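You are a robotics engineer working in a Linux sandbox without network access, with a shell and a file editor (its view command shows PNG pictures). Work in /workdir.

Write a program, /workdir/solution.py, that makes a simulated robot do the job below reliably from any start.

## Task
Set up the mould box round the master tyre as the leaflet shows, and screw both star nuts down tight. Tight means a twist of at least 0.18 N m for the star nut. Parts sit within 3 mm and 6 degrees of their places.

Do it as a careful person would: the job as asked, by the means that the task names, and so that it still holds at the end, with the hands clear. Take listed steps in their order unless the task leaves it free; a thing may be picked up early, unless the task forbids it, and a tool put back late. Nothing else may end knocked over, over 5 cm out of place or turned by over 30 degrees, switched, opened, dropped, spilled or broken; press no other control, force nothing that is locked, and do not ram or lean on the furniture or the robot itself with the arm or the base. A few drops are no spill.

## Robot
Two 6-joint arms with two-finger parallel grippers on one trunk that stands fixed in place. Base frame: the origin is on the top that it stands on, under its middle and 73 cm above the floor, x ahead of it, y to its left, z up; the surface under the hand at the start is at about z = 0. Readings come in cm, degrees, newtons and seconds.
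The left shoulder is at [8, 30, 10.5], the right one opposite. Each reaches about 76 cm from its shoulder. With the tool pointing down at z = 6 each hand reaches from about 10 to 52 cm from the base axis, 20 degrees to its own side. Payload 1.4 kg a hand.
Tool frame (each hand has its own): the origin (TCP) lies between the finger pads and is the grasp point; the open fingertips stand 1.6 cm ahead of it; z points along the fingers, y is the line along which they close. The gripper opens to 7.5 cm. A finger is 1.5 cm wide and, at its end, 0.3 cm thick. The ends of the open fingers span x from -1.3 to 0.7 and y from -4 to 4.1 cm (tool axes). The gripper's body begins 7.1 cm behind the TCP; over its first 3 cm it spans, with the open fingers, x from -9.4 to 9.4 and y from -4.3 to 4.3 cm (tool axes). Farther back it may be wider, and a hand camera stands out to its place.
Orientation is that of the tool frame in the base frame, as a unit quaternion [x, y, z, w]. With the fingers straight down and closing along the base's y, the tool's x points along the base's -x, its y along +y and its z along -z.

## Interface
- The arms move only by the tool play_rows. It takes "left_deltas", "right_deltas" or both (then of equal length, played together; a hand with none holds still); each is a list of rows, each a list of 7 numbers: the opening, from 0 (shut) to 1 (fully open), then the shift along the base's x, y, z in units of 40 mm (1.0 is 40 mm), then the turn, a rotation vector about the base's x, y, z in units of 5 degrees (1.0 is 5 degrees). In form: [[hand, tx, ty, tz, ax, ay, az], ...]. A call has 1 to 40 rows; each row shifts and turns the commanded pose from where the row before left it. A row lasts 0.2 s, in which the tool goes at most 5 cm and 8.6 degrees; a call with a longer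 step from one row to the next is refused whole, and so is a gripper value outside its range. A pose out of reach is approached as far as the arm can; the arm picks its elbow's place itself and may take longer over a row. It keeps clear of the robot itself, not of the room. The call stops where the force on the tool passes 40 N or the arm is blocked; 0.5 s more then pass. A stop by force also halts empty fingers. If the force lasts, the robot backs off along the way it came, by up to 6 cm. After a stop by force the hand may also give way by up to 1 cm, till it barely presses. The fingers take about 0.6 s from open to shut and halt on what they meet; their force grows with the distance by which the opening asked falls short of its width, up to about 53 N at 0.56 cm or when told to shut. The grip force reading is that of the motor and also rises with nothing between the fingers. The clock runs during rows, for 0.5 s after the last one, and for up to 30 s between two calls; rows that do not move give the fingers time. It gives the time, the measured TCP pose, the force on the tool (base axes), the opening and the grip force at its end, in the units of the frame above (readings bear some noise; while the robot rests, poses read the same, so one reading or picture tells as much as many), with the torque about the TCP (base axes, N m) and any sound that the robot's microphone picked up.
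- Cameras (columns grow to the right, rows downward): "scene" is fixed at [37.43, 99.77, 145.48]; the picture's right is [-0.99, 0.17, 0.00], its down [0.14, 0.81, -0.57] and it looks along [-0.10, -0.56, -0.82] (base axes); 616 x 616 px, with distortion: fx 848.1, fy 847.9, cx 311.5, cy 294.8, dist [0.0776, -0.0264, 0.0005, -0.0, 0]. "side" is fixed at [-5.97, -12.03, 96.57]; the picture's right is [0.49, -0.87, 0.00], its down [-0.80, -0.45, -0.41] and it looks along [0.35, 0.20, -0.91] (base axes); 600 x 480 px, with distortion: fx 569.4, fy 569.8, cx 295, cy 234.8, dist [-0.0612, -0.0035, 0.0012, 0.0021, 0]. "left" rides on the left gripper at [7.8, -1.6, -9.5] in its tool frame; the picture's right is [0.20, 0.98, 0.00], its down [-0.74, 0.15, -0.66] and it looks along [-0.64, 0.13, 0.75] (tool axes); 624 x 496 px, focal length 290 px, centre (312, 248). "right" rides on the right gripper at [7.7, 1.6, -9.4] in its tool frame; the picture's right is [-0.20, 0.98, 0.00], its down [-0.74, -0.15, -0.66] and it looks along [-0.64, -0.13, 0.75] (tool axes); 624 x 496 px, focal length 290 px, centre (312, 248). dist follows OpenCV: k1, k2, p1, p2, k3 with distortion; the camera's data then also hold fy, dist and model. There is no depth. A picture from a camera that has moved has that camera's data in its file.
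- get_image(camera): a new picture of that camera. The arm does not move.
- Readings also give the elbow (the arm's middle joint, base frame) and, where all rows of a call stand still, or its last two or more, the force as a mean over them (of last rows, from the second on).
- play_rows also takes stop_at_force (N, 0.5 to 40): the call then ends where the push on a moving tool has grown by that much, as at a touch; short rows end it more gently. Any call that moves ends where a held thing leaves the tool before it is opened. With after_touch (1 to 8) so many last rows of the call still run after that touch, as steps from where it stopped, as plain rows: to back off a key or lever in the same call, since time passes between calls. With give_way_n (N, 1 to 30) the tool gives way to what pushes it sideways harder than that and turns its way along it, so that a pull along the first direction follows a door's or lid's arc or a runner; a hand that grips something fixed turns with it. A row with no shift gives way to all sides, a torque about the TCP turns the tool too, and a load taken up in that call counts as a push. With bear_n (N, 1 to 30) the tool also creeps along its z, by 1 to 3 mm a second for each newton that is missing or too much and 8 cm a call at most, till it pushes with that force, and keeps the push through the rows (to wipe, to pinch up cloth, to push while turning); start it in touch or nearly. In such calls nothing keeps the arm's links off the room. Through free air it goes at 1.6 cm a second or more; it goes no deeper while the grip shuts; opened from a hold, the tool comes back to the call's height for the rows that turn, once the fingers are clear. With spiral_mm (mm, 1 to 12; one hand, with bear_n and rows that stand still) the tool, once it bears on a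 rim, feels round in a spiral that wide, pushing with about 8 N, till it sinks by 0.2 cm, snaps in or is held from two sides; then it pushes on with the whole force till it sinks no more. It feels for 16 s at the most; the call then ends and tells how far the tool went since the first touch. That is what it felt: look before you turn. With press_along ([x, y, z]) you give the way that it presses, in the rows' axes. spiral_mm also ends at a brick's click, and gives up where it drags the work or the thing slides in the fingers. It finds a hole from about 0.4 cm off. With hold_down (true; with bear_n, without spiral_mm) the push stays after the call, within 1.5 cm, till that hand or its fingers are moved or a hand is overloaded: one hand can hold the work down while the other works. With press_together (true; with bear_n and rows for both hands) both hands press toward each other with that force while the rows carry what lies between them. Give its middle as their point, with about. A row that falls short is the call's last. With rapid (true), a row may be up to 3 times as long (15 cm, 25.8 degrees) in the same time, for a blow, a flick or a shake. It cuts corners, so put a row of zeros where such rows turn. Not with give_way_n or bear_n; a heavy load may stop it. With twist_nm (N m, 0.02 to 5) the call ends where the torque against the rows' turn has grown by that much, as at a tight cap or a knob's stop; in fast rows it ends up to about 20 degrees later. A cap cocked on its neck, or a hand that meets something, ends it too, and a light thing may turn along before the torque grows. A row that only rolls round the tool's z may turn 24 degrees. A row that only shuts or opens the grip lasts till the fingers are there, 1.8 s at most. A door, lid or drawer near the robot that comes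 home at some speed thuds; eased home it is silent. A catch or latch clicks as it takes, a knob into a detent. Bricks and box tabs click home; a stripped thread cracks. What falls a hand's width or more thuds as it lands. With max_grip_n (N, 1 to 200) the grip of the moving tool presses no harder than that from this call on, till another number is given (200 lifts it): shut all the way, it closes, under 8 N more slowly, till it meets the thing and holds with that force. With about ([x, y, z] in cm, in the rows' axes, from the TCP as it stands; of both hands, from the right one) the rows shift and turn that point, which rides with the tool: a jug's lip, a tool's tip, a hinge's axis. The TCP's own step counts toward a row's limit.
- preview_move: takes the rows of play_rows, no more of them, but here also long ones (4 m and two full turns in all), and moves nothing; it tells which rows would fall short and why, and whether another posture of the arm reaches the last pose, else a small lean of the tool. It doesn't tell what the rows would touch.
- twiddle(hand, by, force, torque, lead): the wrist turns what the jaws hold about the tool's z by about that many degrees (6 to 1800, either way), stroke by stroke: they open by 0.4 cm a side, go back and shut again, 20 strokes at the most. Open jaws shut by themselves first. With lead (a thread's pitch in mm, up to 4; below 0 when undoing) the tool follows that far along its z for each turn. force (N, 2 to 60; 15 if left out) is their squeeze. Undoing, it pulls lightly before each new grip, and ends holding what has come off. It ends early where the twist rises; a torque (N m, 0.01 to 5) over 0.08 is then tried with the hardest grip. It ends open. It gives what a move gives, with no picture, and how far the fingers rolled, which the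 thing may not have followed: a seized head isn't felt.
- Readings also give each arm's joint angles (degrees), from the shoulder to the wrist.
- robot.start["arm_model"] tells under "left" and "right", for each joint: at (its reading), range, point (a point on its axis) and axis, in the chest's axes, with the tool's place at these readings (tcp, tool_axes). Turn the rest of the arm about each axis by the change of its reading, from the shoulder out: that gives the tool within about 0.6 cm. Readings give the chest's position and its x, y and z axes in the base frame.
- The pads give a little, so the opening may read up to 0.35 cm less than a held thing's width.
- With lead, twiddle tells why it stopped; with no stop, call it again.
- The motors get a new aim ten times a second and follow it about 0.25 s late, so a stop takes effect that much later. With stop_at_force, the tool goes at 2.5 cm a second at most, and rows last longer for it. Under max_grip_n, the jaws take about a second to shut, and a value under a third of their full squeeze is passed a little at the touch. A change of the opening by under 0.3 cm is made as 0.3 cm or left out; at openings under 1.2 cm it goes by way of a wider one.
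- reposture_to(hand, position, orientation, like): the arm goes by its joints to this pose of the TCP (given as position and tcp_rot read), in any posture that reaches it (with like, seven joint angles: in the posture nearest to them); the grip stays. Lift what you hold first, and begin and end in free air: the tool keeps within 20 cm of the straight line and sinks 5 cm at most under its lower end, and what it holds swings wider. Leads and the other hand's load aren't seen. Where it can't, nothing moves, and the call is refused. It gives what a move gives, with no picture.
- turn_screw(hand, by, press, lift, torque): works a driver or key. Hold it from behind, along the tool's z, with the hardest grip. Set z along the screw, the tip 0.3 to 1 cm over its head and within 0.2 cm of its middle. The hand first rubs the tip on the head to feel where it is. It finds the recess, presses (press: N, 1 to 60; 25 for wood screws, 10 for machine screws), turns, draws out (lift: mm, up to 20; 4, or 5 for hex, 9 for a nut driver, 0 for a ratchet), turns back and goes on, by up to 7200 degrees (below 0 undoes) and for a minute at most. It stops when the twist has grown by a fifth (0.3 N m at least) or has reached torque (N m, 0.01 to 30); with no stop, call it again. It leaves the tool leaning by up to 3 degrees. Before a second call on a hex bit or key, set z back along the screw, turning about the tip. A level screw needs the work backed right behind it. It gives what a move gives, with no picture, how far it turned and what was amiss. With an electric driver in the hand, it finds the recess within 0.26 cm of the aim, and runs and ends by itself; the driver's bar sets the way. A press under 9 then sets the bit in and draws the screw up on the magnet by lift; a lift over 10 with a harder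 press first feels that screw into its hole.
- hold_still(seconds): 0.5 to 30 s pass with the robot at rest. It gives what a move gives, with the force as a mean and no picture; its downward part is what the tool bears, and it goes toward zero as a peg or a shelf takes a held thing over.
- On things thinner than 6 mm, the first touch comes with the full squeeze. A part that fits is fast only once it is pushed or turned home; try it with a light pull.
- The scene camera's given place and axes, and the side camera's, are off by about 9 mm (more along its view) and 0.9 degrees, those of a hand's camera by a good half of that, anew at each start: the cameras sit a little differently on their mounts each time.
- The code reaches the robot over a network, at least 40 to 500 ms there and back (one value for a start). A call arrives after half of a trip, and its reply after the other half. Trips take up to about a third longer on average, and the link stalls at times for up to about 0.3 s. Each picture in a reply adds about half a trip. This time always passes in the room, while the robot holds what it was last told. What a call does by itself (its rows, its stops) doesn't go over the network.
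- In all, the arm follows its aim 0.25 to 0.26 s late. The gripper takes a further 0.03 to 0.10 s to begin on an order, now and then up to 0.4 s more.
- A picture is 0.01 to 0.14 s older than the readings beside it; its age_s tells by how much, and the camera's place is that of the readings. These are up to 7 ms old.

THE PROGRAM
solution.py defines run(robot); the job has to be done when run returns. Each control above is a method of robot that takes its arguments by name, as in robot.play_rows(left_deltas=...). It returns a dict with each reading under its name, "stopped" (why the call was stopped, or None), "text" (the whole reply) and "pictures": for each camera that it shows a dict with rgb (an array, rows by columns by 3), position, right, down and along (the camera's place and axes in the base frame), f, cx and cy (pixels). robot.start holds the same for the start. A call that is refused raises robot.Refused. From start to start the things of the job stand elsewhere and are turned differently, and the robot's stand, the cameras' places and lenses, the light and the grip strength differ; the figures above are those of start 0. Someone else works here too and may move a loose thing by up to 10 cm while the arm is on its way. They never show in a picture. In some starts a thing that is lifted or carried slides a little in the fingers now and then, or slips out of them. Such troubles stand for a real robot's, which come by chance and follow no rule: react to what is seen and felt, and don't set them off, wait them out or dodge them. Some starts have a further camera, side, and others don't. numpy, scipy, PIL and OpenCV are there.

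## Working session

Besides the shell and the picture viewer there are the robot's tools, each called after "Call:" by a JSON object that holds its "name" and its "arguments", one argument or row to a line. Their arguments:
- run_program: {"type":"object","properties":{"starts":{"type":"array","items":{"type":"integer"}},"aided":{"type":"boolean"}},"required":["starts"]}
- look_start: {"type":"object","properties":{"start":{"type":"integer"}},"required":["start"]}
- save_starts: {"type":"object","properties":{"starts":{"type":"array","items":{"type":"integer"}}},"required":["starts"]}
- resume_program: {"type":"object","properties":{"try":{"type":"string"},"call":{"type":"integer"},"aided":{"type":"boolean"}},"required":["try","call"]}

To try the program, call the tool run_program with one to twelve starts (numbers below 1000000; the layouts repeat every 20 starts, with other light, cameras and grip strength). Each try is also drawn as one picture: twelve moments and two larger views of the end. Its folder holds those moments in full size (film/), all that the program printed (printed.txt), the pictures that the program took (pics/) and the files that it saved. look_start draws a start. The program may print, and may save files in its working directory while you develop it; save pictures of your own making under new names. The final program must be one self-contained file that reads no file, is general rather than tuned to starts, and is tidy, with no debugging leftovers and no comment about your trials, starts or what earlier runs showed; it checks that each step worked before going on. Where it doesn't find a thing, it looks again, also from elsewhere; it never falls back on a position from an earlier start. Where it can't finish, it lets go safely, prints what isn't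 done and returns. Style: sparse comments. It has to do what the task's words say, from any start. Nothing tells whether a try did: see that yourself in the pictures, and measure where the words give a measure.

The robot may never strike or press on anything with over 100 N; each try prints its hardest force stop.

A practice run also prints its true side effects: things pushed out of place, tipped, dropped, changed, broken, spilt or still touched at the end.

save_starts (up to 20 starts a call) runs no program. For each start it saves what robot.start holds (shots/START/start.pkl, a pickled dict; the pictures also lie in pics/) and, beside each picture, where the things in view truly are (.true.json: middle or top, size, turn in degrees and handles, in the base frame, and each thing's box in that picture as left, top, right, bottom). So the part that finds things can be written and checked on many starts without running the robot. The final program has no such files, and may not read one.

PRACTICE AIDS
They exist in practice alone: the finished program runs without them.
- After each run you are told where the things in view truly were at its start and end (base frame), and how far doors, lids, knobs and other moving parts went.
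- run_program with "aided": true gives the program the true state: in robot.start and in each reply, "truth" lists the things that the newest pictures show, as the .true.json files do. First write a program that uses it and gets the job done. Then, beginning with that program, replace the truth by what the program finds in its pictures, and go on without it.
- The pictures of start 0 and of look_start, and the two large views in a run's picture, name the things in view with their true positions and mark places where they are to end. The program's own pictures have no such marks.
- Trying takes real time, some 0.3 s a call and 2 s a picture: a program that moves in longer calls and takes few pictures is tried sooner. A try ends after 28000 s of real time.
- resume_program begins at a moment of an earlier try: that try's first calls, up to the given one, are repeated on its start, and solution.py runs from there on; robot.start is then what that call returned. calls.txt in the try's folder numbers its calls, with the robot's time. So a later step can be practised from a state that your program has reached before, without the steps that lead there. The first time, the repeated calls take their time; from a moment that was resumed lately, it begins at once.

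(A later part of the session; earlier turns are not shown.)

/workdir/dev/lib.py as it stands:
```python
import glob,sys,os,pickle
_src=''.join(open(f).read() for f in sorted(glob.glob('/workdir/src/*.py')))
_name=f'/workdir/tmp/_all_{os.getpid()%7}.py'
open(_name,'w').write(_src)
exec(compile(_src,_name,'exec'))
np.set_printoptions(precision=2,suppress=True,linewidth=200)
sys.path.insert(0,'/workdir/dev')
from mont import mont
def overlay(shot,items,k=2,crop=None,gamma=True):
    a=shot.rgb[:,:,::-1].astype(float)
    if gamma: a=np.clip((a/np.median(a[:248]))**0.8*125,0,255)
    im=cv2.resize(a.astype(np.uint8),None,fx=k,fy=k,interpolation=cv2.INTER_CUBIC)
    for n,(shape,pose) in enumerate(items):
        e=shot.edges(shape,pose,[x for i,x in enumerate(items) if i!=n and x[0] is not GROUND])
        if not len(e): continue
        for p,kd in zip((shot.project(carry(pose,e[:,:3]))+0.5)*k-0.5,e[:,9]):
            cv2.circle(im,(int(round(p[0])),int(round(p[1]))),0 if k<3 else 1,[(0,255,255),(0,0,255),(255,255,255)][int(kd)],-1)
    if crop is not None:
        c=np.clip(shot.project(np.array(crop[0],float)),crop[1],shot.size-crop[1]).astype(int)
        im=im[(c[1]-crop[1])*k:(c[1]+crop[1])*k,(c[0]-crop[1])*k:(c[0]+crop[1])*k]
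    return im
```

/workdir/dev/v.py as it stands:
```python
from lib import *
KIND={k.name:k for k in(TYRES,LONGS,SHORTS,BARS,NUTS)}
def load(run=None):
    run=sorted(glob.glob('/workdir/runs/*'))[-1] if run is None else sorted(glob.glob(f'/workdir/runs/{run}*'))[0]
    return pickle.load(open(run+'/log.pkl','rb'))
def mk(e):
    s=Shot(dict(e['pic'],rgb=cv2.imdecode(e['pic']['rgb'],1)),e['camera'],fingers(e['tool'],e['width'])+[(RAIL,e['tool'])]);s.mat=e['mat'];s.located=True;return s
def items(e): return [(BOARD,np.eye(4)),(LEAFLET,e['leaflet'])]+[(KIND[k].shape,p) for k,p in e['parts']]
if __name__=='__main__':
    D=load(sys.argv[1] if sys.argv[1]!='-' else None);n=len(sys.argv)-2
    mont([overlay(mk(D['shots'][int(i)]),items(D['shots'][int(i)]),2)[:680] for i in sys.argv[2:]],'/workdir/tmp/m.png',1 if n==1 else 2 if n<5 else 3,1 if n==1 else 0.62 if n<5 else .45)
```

```bash
cd /workdir; cat src/40_arm.py; cat dev/st.py
```

```text
# ---------------------------------------------------------------- an arm

FULL_OPENING = 7.5
EYES = {1: nudge([7.76, -1.626, -9.415, -34.376, -27.923, 74.707]),
        -1: nudge([7.775, 1.615, -9.396, -29.458, -36.265, 96.805])}
FOLDED = np.array([0.0, -20, 105, 78, 90, 0])
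BASE, JOINTS, EYE, PASSING = slice(0, 6), slice(6, 12), slice(12, 18), slice(18, 24)
PASSING_DOUBT = spread(0.07, 0.07, 0.07, 0.16, 0.16, 0.16)


class Arm:
    """Its state holds the errors of base, joints and hand camera, and a passing one of the tool."""

    def __init__(self, robot, name):
        self.robot, self.name, self.side = robot, name, 1 if name == 'left' else -1
        self.state = np.r_[-34.0, -5.0, np.zeros(22)]
        self.doubt = spread(5, 9, 0.7, 0.7, 0.7, 2, 0.7, 0.7, 1, 2, 2, 2, 0.32, 0.33, 0.62, 0.35, 0.35, 0.35, *[0] * 6)
        self.doubt[PASSING, PASSING] = PASSING_DOUBT
        self.opening, self.reading, self.load, self.other = FULL_OPENING, None, None, None
        self.home, self.parked, self.mat, self.grip_width = FOLDED, False, None, 0.0
        self.note(robot.start)
        self.aim = self.reading

    def note(self, reply):
        """Takes over the readings of a reply."""
        rot = Rotation.from_quat(reply[self.name + '_tcp_rot']).as_matrix()
        before, self.reading = self.reading, frame(rot, reply[self.name + '_position'])
        self.joints = solve_joints(self.side, self.reading)
        if np.isnan(self.joints).any():
            self.joints = np.delete(reply[self.name + '_joint angles'], 2)
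        self.width, self.torque = reply[self.name + '_gripper_width'], reply[self.name + '_wrist_torque']
        self.force = reply[self.name + '_force']
        if before is not None:
            far, angle = apart(before, self.reading)
            kept = np.ones(24)
            kept[PASSING] = np.exp(-min(far + angle / 2, 0.15) - far / 12 - angle / 25)
            self.state, self.doubt = self.state * kept, self.doubt * np.outer(kept, kept)
            self.doubt[PASSING, PASSING] += (1 - kept[-1] ** 2) * PASSING_DOUBT

    def tool_at(self, joints, state=None):
        state = self.state if state is None else state
        return nudge(state[BASE]) @ links(self.side, joints + state[JOINTS])[-1] @ nudge(state[PASSING])

    def joints_for(self, tool):
        joints = solve_joints(self.side, inv(self.base) @ tool @ inv(nudge(self.state[PASSING])))
        return joints - self.state[JOINTS]

    def room(self, tool):
        return joint_room(self.joints_for(tool))

    @property
    def tool(self):
        return self.tool_at(self.joints)

    @property
    def base(self):
        return nudge(self.state[BASE])

    @property
    def eye(self):
        return EYES[self.side] @ nudge(self.state[EYE])

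    def camera_at(self, state):
        return self.tool_at(self.joints, state) @ EYES[self.side] @ nudge(state[EYE])

    def held(self, tool):
        return [(self.load.shape, tool @ self.load.in_hand)] if self.load else []

    def body(self, tool=None, width=None):
        """The gripper and what it holds."""
        tool = self.tool if tool is None else tool
        return gripper(self.side, tool, self.width if width is None else width) + self.held(tool)

    def limbs(self, joints=None):
        frames = links(self.side, self.joints if joints is None else joints)
        return [(limb, self.base @ pose) for limb, pose in zip(LIMBS, frames)]

    def whole(self, joints=None):
        joints = self.joints if joints is None else joints
        return self.body(self.tool_at(joints)) + self.limbs(joints)

    def blockers(self):
        """What the robot itself puts in the view of the hand's camera."""
        other = self.other
        return [*fingers(self.tool, self.width), (RAIL, self.tool), *gripper(other.side, other.tool, other.width), *other.limbs()]

    def elbow_room(self, joints, others):
        """The room between this arm and itself, the walls and the pieces of the other arm."""
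        palm, limbs = (PALMS[self.side], self.tool_at(joints)), self.limbs(joints)
        return min(gap([palm], [limbs[0], (MOUNTS, self.base)], 2.0), gap([palm, *limbs], [(ROOM, STILL)], 2.0),
                   gap([palm, *limbs[1:]], others, 4.0) - 2)

    def fits(self, tool, margin):
        """Whether the arm has room at a pose while the other one is parked."""
        return self.elbow_room(self.joints_for(tool), self.other.whole(self.other.home)) > margin

    # Calibration

    def picture(self):
        shot = Shot(self.robot.get_image(camera=self.name)['pictures'][self.name], self.eye, [])
        self.renew(shot)
        return shot

    def absorb(self, slope, fit):
        """Updates the state from a fit whose step depends on it by the slope."""
        gain = self.doubt @ slope.T @ np.linalg.inv(fit.doubt)
        self.state = self.state + gain @ fit.step
        self.doubt = self.doubt + gain @ (fit.left - fit.doubt) @ gain.T

    def find_fingers(self, shot):
        """Calibrates the camera's place on the hand from the fingers' outline."""
        slope = -np.eye(24)[EYE]
        shot.camera, shot.blockers = self.eye, []
        fit = Fit(make_jaws(self.width), np.eye(4), self.eye, slope @ self.doubt @ slope.T, [shot])
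        fit.solve(5000 if self.doubt[EYE, EYE][2, 2] > 0.05 else 0, 8, (12, 9, 6, 4, 3, 2, 1.5))
        if fit.share > 0.7:
            fit.left = np.linalg.inv(0.3 * np.linalg.inv(fit.left) + 0.7 * np.linalg.inv(fit.doubt))
            self.absorb(slope, fit)
        self.renew(shot)
        return fit.share > 0.7

    def renew(self, shot):
        shot.camera, shot.blockers = self.tool @ self.eye, self.blockers()
        shot.blockers += self.held(self.tool) + self.other.held(self.other.tool)

    def find_board(self, shot, board, things):
        """Calibrates the arm from what the picture shows of the board."""
        slope = np.array([offset(inv(self.camera_at(self.state + 0.01 * e)) @ shot.camera) for e in np.eye(24)]).T / 0.01
        for widening in (0, 30):
            wider = self.doubt.copy()
            wider[PASSING, PASSING] += widening * PASSING_DOUBT
            doubt = slope @ wider @ slope.T
            vague = np.sqrt(np.trace(doubt[:3, :3]) + 0.12 * np.trace(doubt[3:, 3:]))
            fit = Fit(board, STILL, shot.camera, doubt, [shot], things)
            if vague > 4:
                fit.solve(30000, 12, (9, 7, 5, 3.5, 2.5, 2, 1.5, 1.5))
            elif vague > 0.5:
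                fit.solve(int(4000 * vague), 4 + vague, (9, 7, 5, 4, 3, 2.5, 2, 1.5))
            else:
                fit.solve(0, reaches=(6, 4, 3, 2.5, 2, 1.5))
            certain = fit.share > 0.65 and fit.found > (120 if vague > 1 else 60)
            shot.located = fit.strain < 40 and (certain or vague < 0.5 and fit.judged < 25 and fit.found > 50)
            if shot.located or vague > 2:
                break
        if shot.located:
            fit.left = np.linalg.inv(0.4 * np.linalg.inv(fit.left) + 0.6 * np.linalg.inv(fit.doubt))
            camera, self.doubt = inv(fit.pose) @ shot.camera, wider
            self.absorb(slope, fit)
            gain = self.doubt @ slope.T @ np.linalg.inv(slope @ self.doubt @ slope.T)
            for _ in range(2):
                self.state += gain @ offset(inv(camera) @ self.camera_at(self.state))
            self.renew(shot)
            colour = shot.mat_colour([(board, STILL), *things])
            self.mat = self.mat if colour is None else colour
        shot.mat = self.mat
        shot.fit, shot.vague = fit, vague
        return shot.located

    # Motion

    def play(self, poses, **options):
        """Takes the aim of the tool's reading through the poses; tells why it was stopped, if it was."""
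        rows, self.parked = [], False
        for pose in poses:
            spin = Rotation.from_matrix(pose[:3, :3] @ self.aim[:3, :3].T).as_rotvec(degrees=True)
            step = (pose - self.aim)[:3, 3]
            count = int(max(np.linalg.norm(step) / 4.5, np.linalg.norm(spin) / 8.3)) + 1
            rows += [np.r_[self.opening / FULL_OPENING, step / 4 / count, spin / 5 / count].tolist()] * count
            self.aim = pose
        for first in range(0, len(rows), 40):
            reply = self.robot.play_rows(**{self.name + '_deltas': rows[first:first + 40]}, **options)
            self.note(reply)
            self.other.note(reply)
            if reply['stopped']:
                self.aim = self.reading
            if self.load and self.width < 0.5 * self.grip_width:
                part, self.load = self.load, None
                part.pose = self.tool @ part.in_hand
                part.lose()
                raise Trouble(f'the {part.kind.name} left the fingers')
            if reply['stopped']:
                return reply['stopped']
        return None

    def follow(self, poses):
        stopped = self.play(poses)
        if stopped:
            raise Trouble(stopped)

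    def reading_for(self, tool):
        joints = self.joints_for(tool)
        if joint_room(joints) < -1:
            raise Trouble('a pose is out of reach')
        return links(self.side, joints)[-1]

    @property
    def aimed(self):
        return self.tool_at(solve_joints(self.side, self.aim))

    def slide(self, tool, pace=1.0, free=True):
        """Moves in a straight line by pace cm a row. In free air this also makes up for the arm's lag."""
        self.aim = self.reading if free else self.aim
        start = self.aimed
        far, angle = apart(start, tool)
        count = max(1, int(np.ceil(max(far / pace, angle / min(6, 4 * pace)))))
        self.follow([self.reading_for(blend(start, tool, (i + 1) / count)) for i in range(count)])

    def steer(self, tool, point, step, gain=0.65):
        """Shifts the aim by a step and takes up part of the error of a point in the tool across that step."""
        miss = carry(tool, point) - carry(self.tool, point)
        miss -= unit(step) * (miss @ unit(step))
        spin = nudge(np.r_[0, 0, 0, 0.75 * gain * offset(tool @ inv(self.tool))[3:]])
        self.follow([self.reading_for(shift(*(step + gain * miss)) @ about(carry(self.aimed, point), spin) @ self.aimed)])

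    def close_in(self, tool, point=(0, 0, 0), up=UP, within=0.07, stride=0.2):
        """Comes down on a pose in free air, in steps that each correct the last one."""
        self.aim = self.reading
        for _ in range(12):
            miss = carry(self.tool, point) - carry(tool, point)
            height = miss @ up
            true = np.linalg.norm(miss - height * up) < within and apart(self.tool, tool)[1] < 6 * within
            if true and abs(height) < 0.12 or (self.tool - self.aimed)[:3, 3] @ up > 0.55:
                break
            self.steer(tool, point, -up * (np.clip(0.8 * height, -stride, stride) + 1e-4))

    def sweep(self, corners):
        """The joint angles on straight lines through the corners, about 2.5 cm apart."""
        path = []
        for a, b in zip(corners, corners[1:]):
            far, angle = apart(links(self.side, a)[-1], links(self.side, b)[-1])
            count = int(max(abs(b - a).max() / 5, far / 2.5, angle / 6)) + 1
            path += [a + (b - a) * (i + 1) / count for i in range(count)]
        return path

    def raised(self, joints, height):
        return np.clip(self.joints_for(shift(z=height) @ self.tool_at(joints)), JOINT_LOW + 1, JOINT_HIGH - 1)

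    def route(self, goal, things):
        """A path of joint angles that keeps clear of the things."""
        others = self.other.whole()

        def clearance(joints):
            return min(gap(self.body(self.tool_at(joints)), things + others, 2.0), self.elbow_room(joints, others))

        ends = [(self.tool_at(joints), clearance(joints)) for joints in (self.joints, goal)]

        def is_clear(joints, margin):
            tool = self.tool_at(joints)
            return clearance(joints) > min(margin, *(free - 0.25 + 0.05 * apart(tool, end)[0] for end, free in ends))

        for margin, detour in itertools.product((1.9, 0.7), ([], [np.r_[(self.joints[0] + goal[0]) / 2, FOLDED[1:]]])):
            for heights in sorted(itertools.product((0, 3, 6, 10, 15), repeat=2), key=sum):
                first, last = ([self.raised(end, h)] if h else [] for end, h in zip((self.joints, goal), heights))
                if not np.isnan(first + last).any():
                    path = self.sweep([self.joints, *first, *detour, *last, goal])
                    between = [(a + b) / 2 for a, b in zip([self.joints, *path], path)]
                    if all(is_clear(joints, margin) for joints in path + between):
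                        return path
        raise NoWay('no free way for the arm')

    def travel(self, goal, things):
        """Goes to a pose, or to joint angles, round the things."""
        goal = self.joints_for(goal) if goal.ndim == 2 else goal
        if joint_room(goal) < 0:
            raise Trouble('a pose is out of reach')
        self.aim = self.reading
        self.follow([links(self.side, joints)[-1] for joints in self.route(goal, things)])
        if apart(self.tool, self.tool_at(goal))[0] > 2.5:
            raise Trouble('the arm did not get there')

    def set_opening(self, width, **options):
        self.opening = float(np.clip(width, 0, FULL_OPENING))
        self.play([self.aim], **options)


from v import *
def jac(side,q):
    t=links(side,q)[-1];J=[]
    for e in np.eye(6):
        u=links(side,q+0.01*e)[-1]
        J.append(np.r_[(u-t)[:3,3]/100,Rotation.from_matrix(u[:3,:3]@t[:3,:3].T).as_rotvec()]/np.radians(.01))
    return np.array(J).T
def series(run,h):
    D=load(run);side=1 if h=='left' else -1;cmd=None;out=[]
    for k,ar,r in D['log']:
        if k!='play_rows': continue
        rd=frame(Rotation.from_quat(r[h+'_tcp_rot']).as_matrix(),r[h+'_position'])
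        if cmd is None: cmd=rd.copy();continue
        if h+'_deltas' not in ar: continue
        for row in ar[h+'_deltas']:
            cmd=frame(Rotation.from_rotvec(np.array(row[4:])*5,degrees=True).as_matrix()@cmd[:3,:3],cmd[:3,3]+np.array(row[1:4])*4)
        if r['stopped']: cmd=rd.copy();out.append(None);continue
        q=solve_joints(side,rd);w=np.r_[r[h+'_force'],r[h+'_wrist_torque']]
        out.append((solve_joints(side,cmd)-q,-jac(side,q).T@w,len(ar[h+'_deltas']),r[h+'_gripper_width'],cmd[:3,3]-rd[:3,3],w,q))
    return out
if __name__=='__main__':
  for run in ('027_start6','027_start14','027_start17'):
    for h in('left','right'):
        s=series(run,h);X=[];Y=[]
        for a,b in zip(s,s[1:]):
            if a and b and b[2]<=2 and abs(a[3]-b[3])<.1: X.append(b[0]-a[0]);Y.append(b[1]-a[1])
        X,Y=np.array(X),np.array(Y)
        print(run,h,len(X),'K Nm/deg',np.round((X*Y).sum(0)/(X*X).sum(0),3).tolist(),'corr',np.array([np.corrcoef(X[:,i],Y[:,i])[0,1] for i in range(6)]),'sd lag',X.std(0))
  s=series('027_start6','left')
  for x in s[-62:-28]:
      if x: print(x[2],x[0],x[1],x[4],x[5])
```

```bash
cd /workdir; cat src/60_bench.py src/50_plan.py; cat dev/trace_.py
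```

```text
# ---------------------------------------------------------------- the bench and what lies on it

LOOKOUTS = [(-10, -22), (9, -24), (-10, 20), (9, 24), (-8, -38), (12, -38), (-12, 0), (8, 0), (-8, 38), (12, 38),
            (19, -28), (19, 28), (-18, -14), (-18, 14), (2, -46), (2, 46)]
SLOTS = {kind: [shift(x, y, MAT_TOP) @ turn('z', 90) for x in RACK_SLOTS]
         for kind, y in ((LONGS.name, LONG_RACK_Y), (SHORTS.name, SHORT_RACK_Y))}
UPRIGHT = shift(z=WALL_HEIGHT / 2)


class Bench:
    """Knows where things are, and moves the arms to look at them."""

    def __init__(self, robot):
        self.robot, self.arms = robot, [Arm(robot, 'left'), Arm(robot, 'right')]
        self.arms[0].other, self.arms[1].other = self.arms[::-1]
        self.parts = [Part(kind) for kind in (TYRES, BARS, NUTS, NUTS)]
        self.parts += [Part(kind, slot @ UPRIGHT) for kind in (LONGS, SHORTS) for slot in SLOTS[kind.name]]
        self.leaflet = [(LEAFLET, shift(16.2, y)) for y in (-7, 7)]
        self.plate, self.board, self.surveyed = STILL, BOARD, False

    def lying(self, but=None):
        return [(part.shape, part.pose) for part in self.parts
                if part.pose is not None and part.in_hand is None and part is not but]

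    def around(self, but=None):
        return [(self.board, STILL), *self.lying(but)]

    def obstacles(self, but=None):
        return [*self.around(but), (GROUND, STILL), (SUPPLIES, STILL), *self.leaflet]

    def go(self, arm, goal):
        if not arm.other.parked:
            self.park(arm.other)
        arm.travel(goal, self.obstacles() + [(MOUNTS, arm.base)])

    def park(self, arm):
        arm.travel(arm.home, self.obstacles() + [(MOUNTS, arm.base)])
        arm.parked = True

    def look(self, arm):
        shot = arm.picture()
        arm.find_board(shot, self.board, self.lying())
        return shot

    def observe(self, point, distance, earlier=(), arms=None):
        """Takes a picture of a point, from another side than the earlier pictures."""
        views = list(itertools.product(range(0, 360, 15), (-15, 0, 15, 30, 45)))
        tools = np.array([shift(*point) @ pointing(yaw, lean) @ shift(z=-distance) for yaw, lean in views])
        options = []
        for arm in arms or [arm for arm in self.arms if not arm.load]:
            room, eyes = arm.room(tools), (tools @ arm.eye)[:, :3, 3]
            cost = (np.array(views)[:, 1] / 25) ** 2 + 12 / np.maximum(room, 1) + arm.parked
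            cost += np.square(arm.joints_for(tools) - arm.joints).sum(1) / 120 ** 2
            cost += sum(5 * np.exp(-np.square(eyes - shot.camera[:3, 3]).sum(1) / 80) for shot in earlier)
            options += [(cost[i], arm, tools[i]) for i in np.flatnonzero(room > 4)]
        for _, arm, tool in sorted(options, key=lambda option: option[0]):
            if gap(arm.body(tool, FULL_OPENING), self.obstacles(), 2.0) > 1.9 and arm.fits(tool, 1.9):
                arm.opening = FULL_OPENING
                with contextlib.suppress(NoWay):
                    self.go(arm, tool)
                    return self.look(arm)
        return None

    def post_watcher(self, holder, goal):
        """Brings the other hand's camera to face a held wall, which the holder's own sees only edge on."""
        arm, here = holder.other, holder.tool @ holder.load.in_hand
        views = np.array(list(itertools.product(range(0, 360, 20), range(-30, 61, 15), range(-60, 61, 15), (13, 17, 21, 25))))
        point = (here[:3, 3] + goal[:3, 3]) / 2
        tools = np.array([shift(*point) @ pointing(yaw, lean) @ turn('x', sway) @ shift(z=-far) for yaw, lean, sway, far in views])
        room, sights = arm.room(tools), (tools @ arm.eye)[:, :3, 3] - point
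        facing, height = abs(unit(sights) @ here[:3, 1]), unit(sights)[:, 2]
        cost = 10 * (0.8 - facing) ** 2 + 10 * (0.55 - height) ** 2 + np.linalg.norm(sights, axis=1) / 10 + 8 / np.maximum(room, 1)
        others = holder.whole() + holder.whole(holder.joints_for(goal @ inv(holder.load.in_hand)))
        arm.opening, things = FULL_OPENING, self.obstacles()
        for i in sorted(np.flatnonzero((room > 4) & (facing > 0.35) & (height > 0.3)), key=cost.__getitem__)[:600]:
            body = arm.body(tools[i], FULL_OPENING)
            if gap(body, things, 2.0) > 1.9 and gap(body, others, 3.0) > 2.9 and arm.elbow_room(arm.joints_for(tools[i]), others) > 1.9:
                with contextlib.suppress(NoWay):
                    return arm.travel(tools[i], things + [(MOUNTS, arm.base)])
        return None

    def calibrate(self):
        """Finds the cameras' places on the hands and the board's place before each arm."""
        for arm in self.arms:
            arm.find_fingers(Shot(self.robot.start['pictures'][arm.name], arm.eye, []))
            arm.slide(shift(-3, 0, 3) @ arm.tool, 2)
        first, shots = self.arms[0], []
        for arm, (y, yaw) in itertools.product(self.arms * 2, ((12, -15), (6, -40), (18, -30), (2, -10))):
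            self.go(arm, arm.base @ shift(25, y * arm.side, 18) @ pointing(yaw * arm.side, 5))
            if self.look(arm).located:
                first = arm
                break
        else:
            raise Trouble('the board was not found')
        first.other.state[BASE] = first.state[BASE]
        first.other.doubt[BASE, BASE] = spread(1, 1, 0.7, 0.7, 0.7, 2)
        for arm in (first, first.other):
            seen = []
            while sum(shot.located for shot in seen) < 3:
                shot = self.observe((-2, 3 * arm.side, PLATE_TOP), 14, seen, [arm])
                if shot is None or len(seen) > 8:
                    raise Trouble(f'the {arm.name} arm could not be calibrated')
                seen.append(shot)
            arm.find_fingers(arm.picture())
            homes = (np.r_[heading, FOLDED[1:]] for heading in range(-35, 0, 5))
            arm.home = next((home for home in homes if gap(arm.whole(home), [(ROOM, STILL)]) > 3), FOLDED)
            shots += [shot for shot in seen if shot.located]
        return shots

    def find_leaflet(self, shots):
        fits = [Fit(LEAFLET, shift(16.6, y), shift(16.6, y), spread(0.5, 1, 0.05, 0.05, 0.3, 1.5), shots, self.around())
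                .solve(0, reaches=(12, 8, 5, 3, 2)) for y in range(-8, 9, 2)]
        best = max(fits, key=lambda fit: fit.found)
        if best.share > 0.3:
            self.leaflet = [(LEAFLET, best.pose)]

    def blobs(self, shot, part):
        scenery = [*self.leaflet, (SUPPLIES, STILL), *((MOUNTS, arm.base) for arm in self.arms)]
        return [] if shot is None or shot.mat is None else find_blobs(shot, part.kind, scenery, self.lying(part))

    def identify(self, part, blob):
        """Has closer looks at a blob and takes it for the part if the part's shape fits."""
        shots, best = [blob.shot], 0.0
        while best < 0.72 and len(shots) < (4 if best > 0.3 else 3):
            shot = self.observe(blob.where, 5 + part.shape.radius, shots)
            if shot is None:
                break
            shots.append(shot)
            close = min(self.blobs(shot, part), key=lambda other: np.linalg.norm(other.where - blob.where), default=None)
            if close and np.linalg.norm(close.where - blob.where) < 2 + 0.7 * part.shape.radius:
                fit, blob = fit_blobs(part.kind, [blob, close], self.around(part)), close
                if fit.found > 35 and credit(fit) > best:
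                    best = credit(fit)
                    part.pose = fit.pose if best > 0.5 else None

    def search(self, wanted, lookouts, rounds=1):
        """Looks from one place after another until the wanted parts are found; gives the pictures."""
        shots = []
        for _ in range(rounds):
            tried = []
            for x, y in lookouts:
                if all(part.pose is not None for part in wanted):
                    return shots
                shot = self.observe((x, y, MAT_TOP), 16, shots)
                shots += [shot] if shot else []
                for part in self.parts:
                    for blob in self.blobs(shot, part) if part.pose is None else []:
                        if part.pose is None and all(kind is not part.kind or np.linalg.norm(where - blob.where) > 2
                                                     for kind, where in tried):
                            tried.append((part.kind, blob.where))
                            self.identify(part, blob)
        return shots

    def survey(self):
        shots = self.calibrate() + self.search(self.parts, LOOKOUTS[:10])
        self.find_leaflet([shot for shot in shots if shot.located])
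        self.surveyed = True

    def find(self, part):
        near = np.zeros(2) if part.last_seen is None else part.last_seen[:2]
        self.search([part], sorted([near, *LOOKOUTS], key=lambda spot: np.linalg.norm(spot - near)), 2)
        if part.pose is None:
            raise Trouble(f'the {part.kind.name} was not found')

    def locate(self, part, shot):
        """Brings a lying part's pose up to date; tells whether it is still about there."""
        guesses = levelled(part.kind, part.pose), part.pose
        doubts = (0.3, 0.3, 0.08, 0.3, 0.3, 12 / part.shape.radius), (0.4, 0.4, 0.3, 5, 5, 15 / part.shape.radius)
        if apart(*guesses)[1] > 8:
            guesses, doubts = (part.pose, part.pose), ((0.2, 0.2, 0.15, 2, 2, 3), doubts[1])
        fit = refit(part.shape, guesses, shift(*part.pose[:3, 3]), doubts, [shot], self.around(part))
        if credit(fit) > 0.4 and fit.found > 25:
            part.pose = fit.pose
        return part.pose is fit.pose

    def check_hold(self, arm):
        """Looks how the held part sits in the fingers, with the other hand's camera too if that is watching."""
        part, shots = arm.load, []
        for viewer in [arm] if arm.other.parked else [arm.other, arm]:
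            shots.append(self.look(viewer))
            shots[-1].blockers = viewer.blockers()
        sure = 0.05 * len(shots)
        doubts = (sure, 0.03, sure, 0.25, 6 * sure, 0.4), (0.4, 0.03, 0.4, 0.25, 7, 0.4)
        fit = refit(part.shape, [arm.tool @ part.clamped(part.in_hand)] * 2, arm.tool, doubts, shots, self.around())
        part.unseen = 0 if credit(fit) > 0.4 else part.unseen + 1
        if not part.unseen:
            part.in_hand = inv(arm.tool) @ fit.pose
        if abs(arm.width - arm.grip_width) > 0.35 or part.unseen > 1 and part.kind.name not in SLOTS:
            part.doubtful = True
            raise Trouble(f'the {part.kind.name} does not sit in the fingers as it should')

    def measure_plate(self, shots):
        """The pose of the base plate against the mat; the known one where the pictures don't tell."""
        views = []
        for shot in shots:
            doubt = spread(0.25, 0.25, 0.25, 0.5, 0.5, 0.5)
            fit = Fit(MAT, STILL, shot.camera, doubt, [shot], [(PLATE, self.plate), *self.lying()]).solve(reaches=(7, 4, 4, 3, 2, 1.5))
            views.append(copy.copy(shot))
            views[-1].camera = inv(fit.pose) @ shot.camera
        fit = Fit(PLATE, self.plate, self.plate, spread(0.7, 0.7, 0.01, 0.01, 0.01, 5), views, self.lying()).solve(3000, 6)
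        return fit.pose if fit.share > 0.6 else self.plate

    def stopovers(self, part):
        """Places where the part can be put down to be taken again."""
        kind, radius = part.kind, part.shape.radius
        if kind.name in SLOTS:
            on_end = shift(z=part.shape.corners[:, 0].max()) @ ON_END
            poses = [slot @ on_end for slots in SLOTS.values() for slot in slots] + [slot @ UPRIGHT for slot in SLOTS[kind.name]]
            return [Seat(kind, pose, (RACK_TOP - MAT_TOP,)) for pose in poses if gap([(part.shape, pose)], self.lying(part)) > 1]
        ways = {TYRES.name: [STILL], BARS.name: [turn('z', angle) for angle in range(0, 180, 45)]}.get(
            kind.name, [turn('z', angle) for angle in (0, 20, 40)] + [turn('z', angle) @ ON_END for angle in range(0, 360, 30)])
        seats, spots = [], []
        for x, y in sorted(itertools.product(range(-12, 13, 2), range(-34, 35, 2)), key=lambda spot: np.hypot(spot[0] + 4, spot[1])):
            if len(spots) < 12 and all(np.hypot(x - a, y - b) > 5 for a, b in spots):
                poses = [shift(x, y, MAT_TOP - carry(way, part.shape.corners)[:, 2].min()) @ way for way in ways]
                free = (pose for pose in poses[:4] if gap([(part.shape, pose)], self.around(part), 2.7) > (2.6 if radius < 3 else 1))
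                poses = poses if kind is NUTS and next(free, None) is not None else list(free) * (kind is not NUTS)
                spots += [(x, y)] if poses else []
                seats += [Seat(kind, pose, tilts=(20, -20) if radius < 3 else ()) for pose in poses]
        return seats


# ---------------------------------------------------------------- choosing arm, grasp and stopovers

Move = collections.namedtuple('Move', 'arm grasp start seat end')
LEAST_GAPE, STOPOVER_COST = 0.7, 6.0


def way_out(tool):
    """The most upward direction in which the fingers slide off what lies between them."""
    return unit(UP - tool[:3, 1] * tool[2, 1])


def finger_room(arm, tool, width, things):
    return min(gap(gripper(arm.side, shift(*height * way_out(tool)) @ tool, width), things, 1.0) for height in (0, 1.2, 3))


class Planner:
    """Finds the cheapest chain of moves that brings a part to a seat.

    Costs are first guessed for all grasps at once, then checked for those that the best chain uses.
    """

    def __init__(self, arms, part, things):
        self.arms, self.part, self.grasps = arms, part, list(part.kind.grasps)
        self.things = [(shape, shift(z=-0.3) if shape is GROUND else pose) for shape, pose in things]
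        self.holder = next((arm for arm in arms if arm.load is part), None)
        if self.holder:
            self.grasps.append(Grasp(inv(part.in_hand), self.holder.grip_width + 0.05, 0))
        self.costs, self.checked = {}, set()

    def guess(self, seat):
        tools = seat.variants[:, None] @ np.array([grasp.pose for grasp in self.grasps])
        lean, slant = np.degrees(np.arccos(np.clip(-tools[..., 2, 2], -1, 1))), abs(tools[..., 2, 1])
        cost = (lean / 30) ** 2 + 8 * slant ** 2 + [grasp.cost / 2 for grasp in self.grasps]
        cost[seat.resting:] += 1
        widths = np.broadcast_to([grasp.width + LEAST_GAPE for grasp in self.grasps], cost.shape)
        costs = np.full((len(tools), len(self.arms), len(self.grasps)), np.inf)
        usable = np.nonzero((lean < 66) & (slant < 0.6))
        tools, cost, widths = tools[usable], cost[usable], widths[usable]
        fingers = np.hstack([carry_all(tools, FINGERS[s].corners) + (s * widths / 2)[:, None, None] * tools[:, None, :3, 1]
                             for s in (1, -1)])
        cost[(fingers[..., 2] - ground_under(fingers)).min(1, initial=1) < -0.12] = np.inf
        for i, arm in enumerate(self.arms):
            room = np.minimum(arm.room(tools), arm.room(shift(z=max((2.5, *seat.gates)) + 1.8) @ tools))
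            palm = carry_all(tools, PALMS[arm.side].corners)
            free = (room > 2.5) & ((palm[..., 2] - ground_under(palm)).min(1, initial=1) > 0.4)
            failed = sum(4 * np.exp(-np.square((tools - tool) * (3, 3, 3, 0.5)).sum((1, 2)))
                         for who, tool in self.part.failures if who is arm)
            costs[usable[0], i, usable[1]] = np.where(free, cost + failed + 6 / np.maximum(room, 1), np.inf)
        return costs

    def check(self, arm, grasp, pose):
        tool = pose @ grasp.pose
        room = finger_room(arm, tool, grasp.width + LEAST_GAPE, self.things)
        if room < 0.04 or not arm.fits(tool, 0.5):
            return np.inf
        if gap(gripper(arm.side, tool, grasp.width + 0.5), [(self.part.shape, pose)], 0.1) < 0.03:
            return np.inf
        return 0.3 / room - 0.3

    def best_chain(self, seats, put, take):
        """The cost and the legs (seat, arm, grasp), taking and putting in turn, from seats[0] to seats[1]."""
        holding, lying = [put[1]], []
        for _ in range(3 if len(seats) > 2 else 0):
            lying.append((take[2:] + holding[-1]).min((1, 2)) + STOPOVER_COST)
            holding.append(np.minimum(put[1], (put[2:] + lying[-1][:, None, None]).min(0)))
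        legs, here, total = [], 0, (take[0] + holding[-1]).min()
        while here != 1 and total < np.inf:
            onward = holding.pop()
            arm, grasp = np.unravel_index((take[here] + onward).argmin(), onward.shape)
            legs.append((here, arm, grasp))
            here = 1 if onward[arm, grasp] == put[1, arm, grasp] else 2 + (put[2:, arm, grasp] + lying.pop()).argmin()
            legs.append((here, arm, grasp))
        return total, legs

    def search(self, seats, limit):
        costs = [self.costs[seat] if seat in self.costs else self.costs.setdefault(seat, self.guess(seat)) for seat in seats]
        put = np.array([cost.min(0) for cost in costs])
        take = np.array([cost[:seat.resting].min(0) for seat, cost in zip(seats, costs)])
        if self.holder:
            take[0], take[:, :, -1] = np.inf, np.inf
            take[0, self.arms.index(self.holder), -1] = 0
        for _ in range(4000):
            total, legs = self.best_chain(seats, put, take)
            if total >= limit:
                break
            poses = []
            for leg, (i, arm, grasp) in enumerate(legs):
                seat, cost = seats[i], costs[i][:, arm, grasp]
                variant = cost[:len(cost) if leg % 2 else seat.resting].argmin()
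                poses.append(seat.variants[variant])
                if (seat, variant, arm, grasp) not in self.checked and (leg or not self.holder):
                    self.checked.add((seat, variant, arm, grasp))
                    extra = self.check(self.arms[arm], self.grasps[grasp], poses[-1])
                    cost[variant] += extra
                    put[i, arm, grasp] = cost.min()
                    take[i, arm, grasp] = max(take[i, arm, grasp], cost[:seat.resting].min())
                    if extra > 0.02:
                        break
            else:
                return Move(self.arms[legs[0][1]], self.grasps[legs[0][2]], poses[0], seats[legs[1][0]], poses[1])
        return None

    def first_move(self, goal, stopovers=list):
        seats = [Seat(self.part.kind, self.part.pose), goal]
        return self.search(seats, 1.5 * STOPOVER_COST) or self.search(seats + stopovers(), 80)


import lib
from lib import *
import re,time,traceback,functools
T0=time.time()
class Rec:
    def __init__(s,r): s.r=r;s.start=r.start;s.Refused=r.Refused;s.n=0;s.t=0;s.log=[];s.truth=r.start.get('truth')
    def yaws(s,arm):
        if not s.truth: return ''
        return [(t['name'][:8],t['yaw'],t['centre'][2]) for t in s.truth if 'nut' in t['name'] or 'plate' in t['name']]
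    def __getattr__(s,k):
        f=getattr(s.r,k)
        def g(**a):
            r=f(**a);s.n+=1;s.truth=r.get('truth',s.truth);s.t=r.get('time_s',s.t)
            s.log.append((k,a,{x:y for x,y in r.items() if x not in('pictures','truth')}))
            x=' | '.join(l for l in r['text'].split('\n') if not l.startswith(('left','right','chest','time_s','truth','head')))
            x=re.sub(r'hardest press of base.*?stops so far: \d+','',x)
            if k!='get_image' and x.strip(): print('   >>',s.n,x.replace('; the commanded pose is now the measured one','')[:200])
            return r
        return g
G=dict(shots=[],depth=0,fits=[])
def f2(v): return '('+' '.join('%.2f'%x for x in v)+')'
def ps(p): 
    if p is None: return 'None'
    return f2(p[:3,3])+' yaw%.0f tilt%.1f'%(np.degrees(np.arctan2(p[1,0],p[0,0])),np.degrees(np.arccos(np.clip(p[2,2],-1,1))))
def true(name,near):
    tr=G['rec'].truth
    if not tr: return ''
    if 'c' not in G:
        b=[t for t in tr if 'project board' in t['name']]
        if not b: return ''
        G['c']=np.array(b[0]['centre'])*(1,1,0)
    t=[t for t in tr if name.split()[0] in t['name']]
    if not t: return 'TRUE?'
    t=min(t,key=lambda t:np.linalg.norm(np.array(t['centre'])-G['c']-near))
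    return 'TRUE '+f2(np.array(t['centre'])-G['c']-((0,0,1.25*np.cos(np.radians(t['tilt']))) if name=='bar' else 0))+' yaw%.0f tilt%d'%(t['yaw'],t['tilt'])
def say(*a): print('%4d %4.0fs'%(G['rec'].n,G['rec'].t),' '*G['depth'],*a)
def wrap(owner,name,before=None,after=None):
    f=getattr(owner,name)
    def g(*a,**k):
        if before: say(name,before(*a,**k));G['depth']+=1
        t=time.time()
        try: r=f(*a,**k)
        finally:
            if before: G['depth']-=1
        if after:
            x=after(r,*a,**k)
            if x is not None: say(name+':',x,'[%.1fs]'%(time.time()-t) if time.time()-t>4 else '')
        return r
    setattr(owner,name,g)
def fs(f): return 'sh%.2f n%d'%(f.share,f.found)+(' c%.2f'%credit(f) if f.shape is NUT else '')
def on_look(sh,job,a):
    f=sh.fit
    G['shots'].append(dict(pic=dict(rgb=cv2.imencode('.jpg',sh.rgb,[1,97])[1],f=sh.focal,cx=312,cy=248),camera=sh.camera,tool=a.tool,width=a.width,side=a.side,mat=sh.mat,leaflet=job.leaflet[0][1],n=G['rec'].n,
        parts=[(p.kind.name,p.pose if p.in_hand is None else a.tool@p.in_hand) for p in job.parts if p.pose is not None],truth=G['rec'].truth));sh.no=len(G['shots'])-1
    if not sh.located or sh.vague>.6 or f.strain>20: return '#%d %s %s v%.2f %s st%.0f'%(sh.no,a.name,sh.located,sh.vague,fs(f),f.strain)
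def restate(job,a=None):
    G['shots'][-1]['parts']=[(p.kind.name,p.pose if p.in_hand is None else a.tool@p.in_hand) for p in job.parts if p.pose is not None]
_refit=lib.refit
def refit2(shape,guesses,pivot,doubts,shots,things):
    old=Fit.solve;got=[]
    def solve(s,*a,**k): got.append(old(s,*a,**k));return got[-1]
    Fit.solve=solve
    try: r=_refit(shape,guesses,pivot,doubts,shots,things)
    finally: Fit.solve=old
    G['last']='#%s %s %s'%(','.join(str(s.no) for s in shots),'/'.join(fs(f) for f in got),'LOOSE' if r is not got[0] else '')+f2(r.step);G['fit']=r
    if len(shots)>1 and G.get('insp'): say('  ',[k.name for k in(TYRES,LONGS,SHORTS,BARS,NUTS) if k.shape is shape][0],G['last'].split('(')[0],ps(r.pose),true([k.name for k in(TYRES,LONGS,SHORTS,BARS,NUTS) if k.shape is shape][0],r.pose[:3,3]))
    return r
lib.refit=refit2
wrap(Bench,'look',None,on_look)
wrap(Bench,'calibrate',lambda j:'')
wrap(Bench,'find_leaflet',None,lambda r,j,s:ps(j.leaflet[0][1])+' n=%d '%len(j.leaflet)+true('leaflet',np.zeros(3)))
wrap(Bench,'find',lambda j,p:p.kind.name)
wrap(lib,'fit_blobs',None,lambda f,k,b,t:'%s #%d,%d %s %s %s'%(k.name,b[0].shot.no,b[-1].shot.no,fs(f),ps(f.pose),true(k.name,f.pose[:3,3])))
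wrap(Bench,'identify',None,lambda r,j,p,b:None if p.pose is not None else 'REJECT %s #%d %s'%(p.kind.name,b.shot.no,f2(b.where)))
wrap(Bench,'locate',None,lambda r,j,p,s:(restate(j),'%s %s %s %s'%(r,G['last'],ps(p.pose),true(p.kind.name,p.pose[:3,3])))[1])
wrap(Bench,'check_hold',None,lambda r,j,a:(restate(j,a),'%s %s %s'%(G['last'],ps(a.tool@a.load.in_hand),true(a.load.kind.name,a.tool[:3,3])))[1])
wrap(Planner,'first_move',None,lambda m,pl,*a:'NONE' if m is None else '%s %s w%.1f lean%.0f/%.0f -> %s checks%d'%(pl.part.kind.name,m.arm.name,m.grasp.width,*[np.degrees(np.arccos(np.clip(-(p@m.grasp.pose)[2,2],-1,1)))*np.sign(-(p@m.grasp.pose)[2,0]) for p in(m.start,m.end)],ps(m.end),len(pl.checked)))
wrap(Bench,'post_watcher',None,lambda r,j,h,g:'NONE' if h.other.parked else f2((h.other.tool@h.other.eye)[:3,3]-g[:3,3]))
wrap(Job,'track_plate',None,lambda r,j,s:None if not r else 'MOVED '+f2(offset(j.plate))+true('base plate',np.zeros(3)))
import io
NAMES={id(v):k for k,v in vars(lib).items() if isinstance(v,(Shape,Kind)) or k=='STILL'}
class Pk(pickle.Pickler):
    def persistent_id(s,o): return 'robot' if isinstance(o,Rec) else NAMES.get(id(o))
class Un(pickle.Unpickler):
    def persistent_load(s,k): return G['rec'] if k=='robot' else getattr(lib,k)
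def checkpoint(job):
    b=io.BytesIO();Pk(b).dump(job);G.setdefault('ck',{})[G['rec'].n]=b.getvalue()
def restore(run,n):
    D=pickle.load(open(glob.glob(f'/workdir/runs/{run}*')[0]+'/log.pkl','rb'));G['c']=D['c'];G['rec'].n=n
    job=Un(io.BytesIO(D['ck'][n])).load()
    for a in job.arms: a.note(G['rec'].start);a.aim=a.reading
    job.resumed=True
    return job
_ns=Job.next_step
def ns(job):
    if 'resumed' not in vars(job): checkpoint(job)
    return _ns(job)
Job.next_step=ns
wrap(Job,'take',lambda j,p,m:p.kind.name)
wrap(Job,'place',lambda j,m:m.arm.load.kind.name)
wrap(Job,'push',None,lambda h,j,a,pose,d,g:None if h<d else 'stop at %.2f (want %.2f) err %s'%(h,d,f2(offset(inv(pose)@a.tool@a.load.in_hand))))
wrap(Job,'inspect',lambda j:G.update(insp=1) or '',lambda r,j:G.update(insp=0))
wrap(Job,'straighten',lambda j,s:ps(s.pose))
wrap(Job,'plan_strokes',None,lambda r,j,s:'%s lean%.0f %d..%d'%(r[0].name,np.degrees(np.arccos(np.clip(-r[1].pose[2,2],-1,1))),r[2][0],r[2][-1]))
wrap(Job,'screw',lambda j,s,*t:ps(s.pose)+str(t))
wrap(Job,'measure_nut',None,lambda r,j,a,s:(restate(j),'#%d turned%.0f tz%.2f %s %s'%(len(G['shots'])-1,s.turned,G['rec'].log[-4][2].get(a.name+'_wrist_torque',[0]*3)[2],ps(s.part.pose),true('nut',s.pose[:3,3])))[1])
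wrap(Job,'put_back',lambda j,a:a.load.kind.name)
wrap(Bench,'measure_plate',None,lambda r,j,s:None if len(s)>1 else ('unseen' if r is j.plate else f2(offset(inv(j.plate)@r)))+true('base plate',np.zeros(3)))
_t=Job.tighten
def tighten(j,a,tool_at,angle,last,twist):
    n=len(G['rec'].log);r=_t(j,a,tool_at,angle,last,twist)
    say('tighten',r,'from %.0f'%angle,' '.join('%d'%(100*x[2][a.name+'_wrist_torque'][2]) for x in G['rec'].log[n:] if x[0]=='play_rows'),'Fz',a.force[2]);return r
Job.tighten=tighten
wrap(Job,'screw',None,lambda r,j,s,*t:'turned%.0f twist%.2f'%(s.turned,s.twist))
def traced(robot,body=None):
    sys.stdout=open('log.txt','w',buffering=1)
    G['rec']=Rec(robot)
    try: (body or lib.run)(G['rec'])
    except Exception: traceback.print_exc(file=sys.stdout)
    finally:
        say('END real %.0fs'%(time.time()-T0))
        pickle.dump(dict(shots=G['shots'],log=G['rec'].log,c=G.get('c'),ck=G.get('ck')),open('log.pkl','wb'))
```

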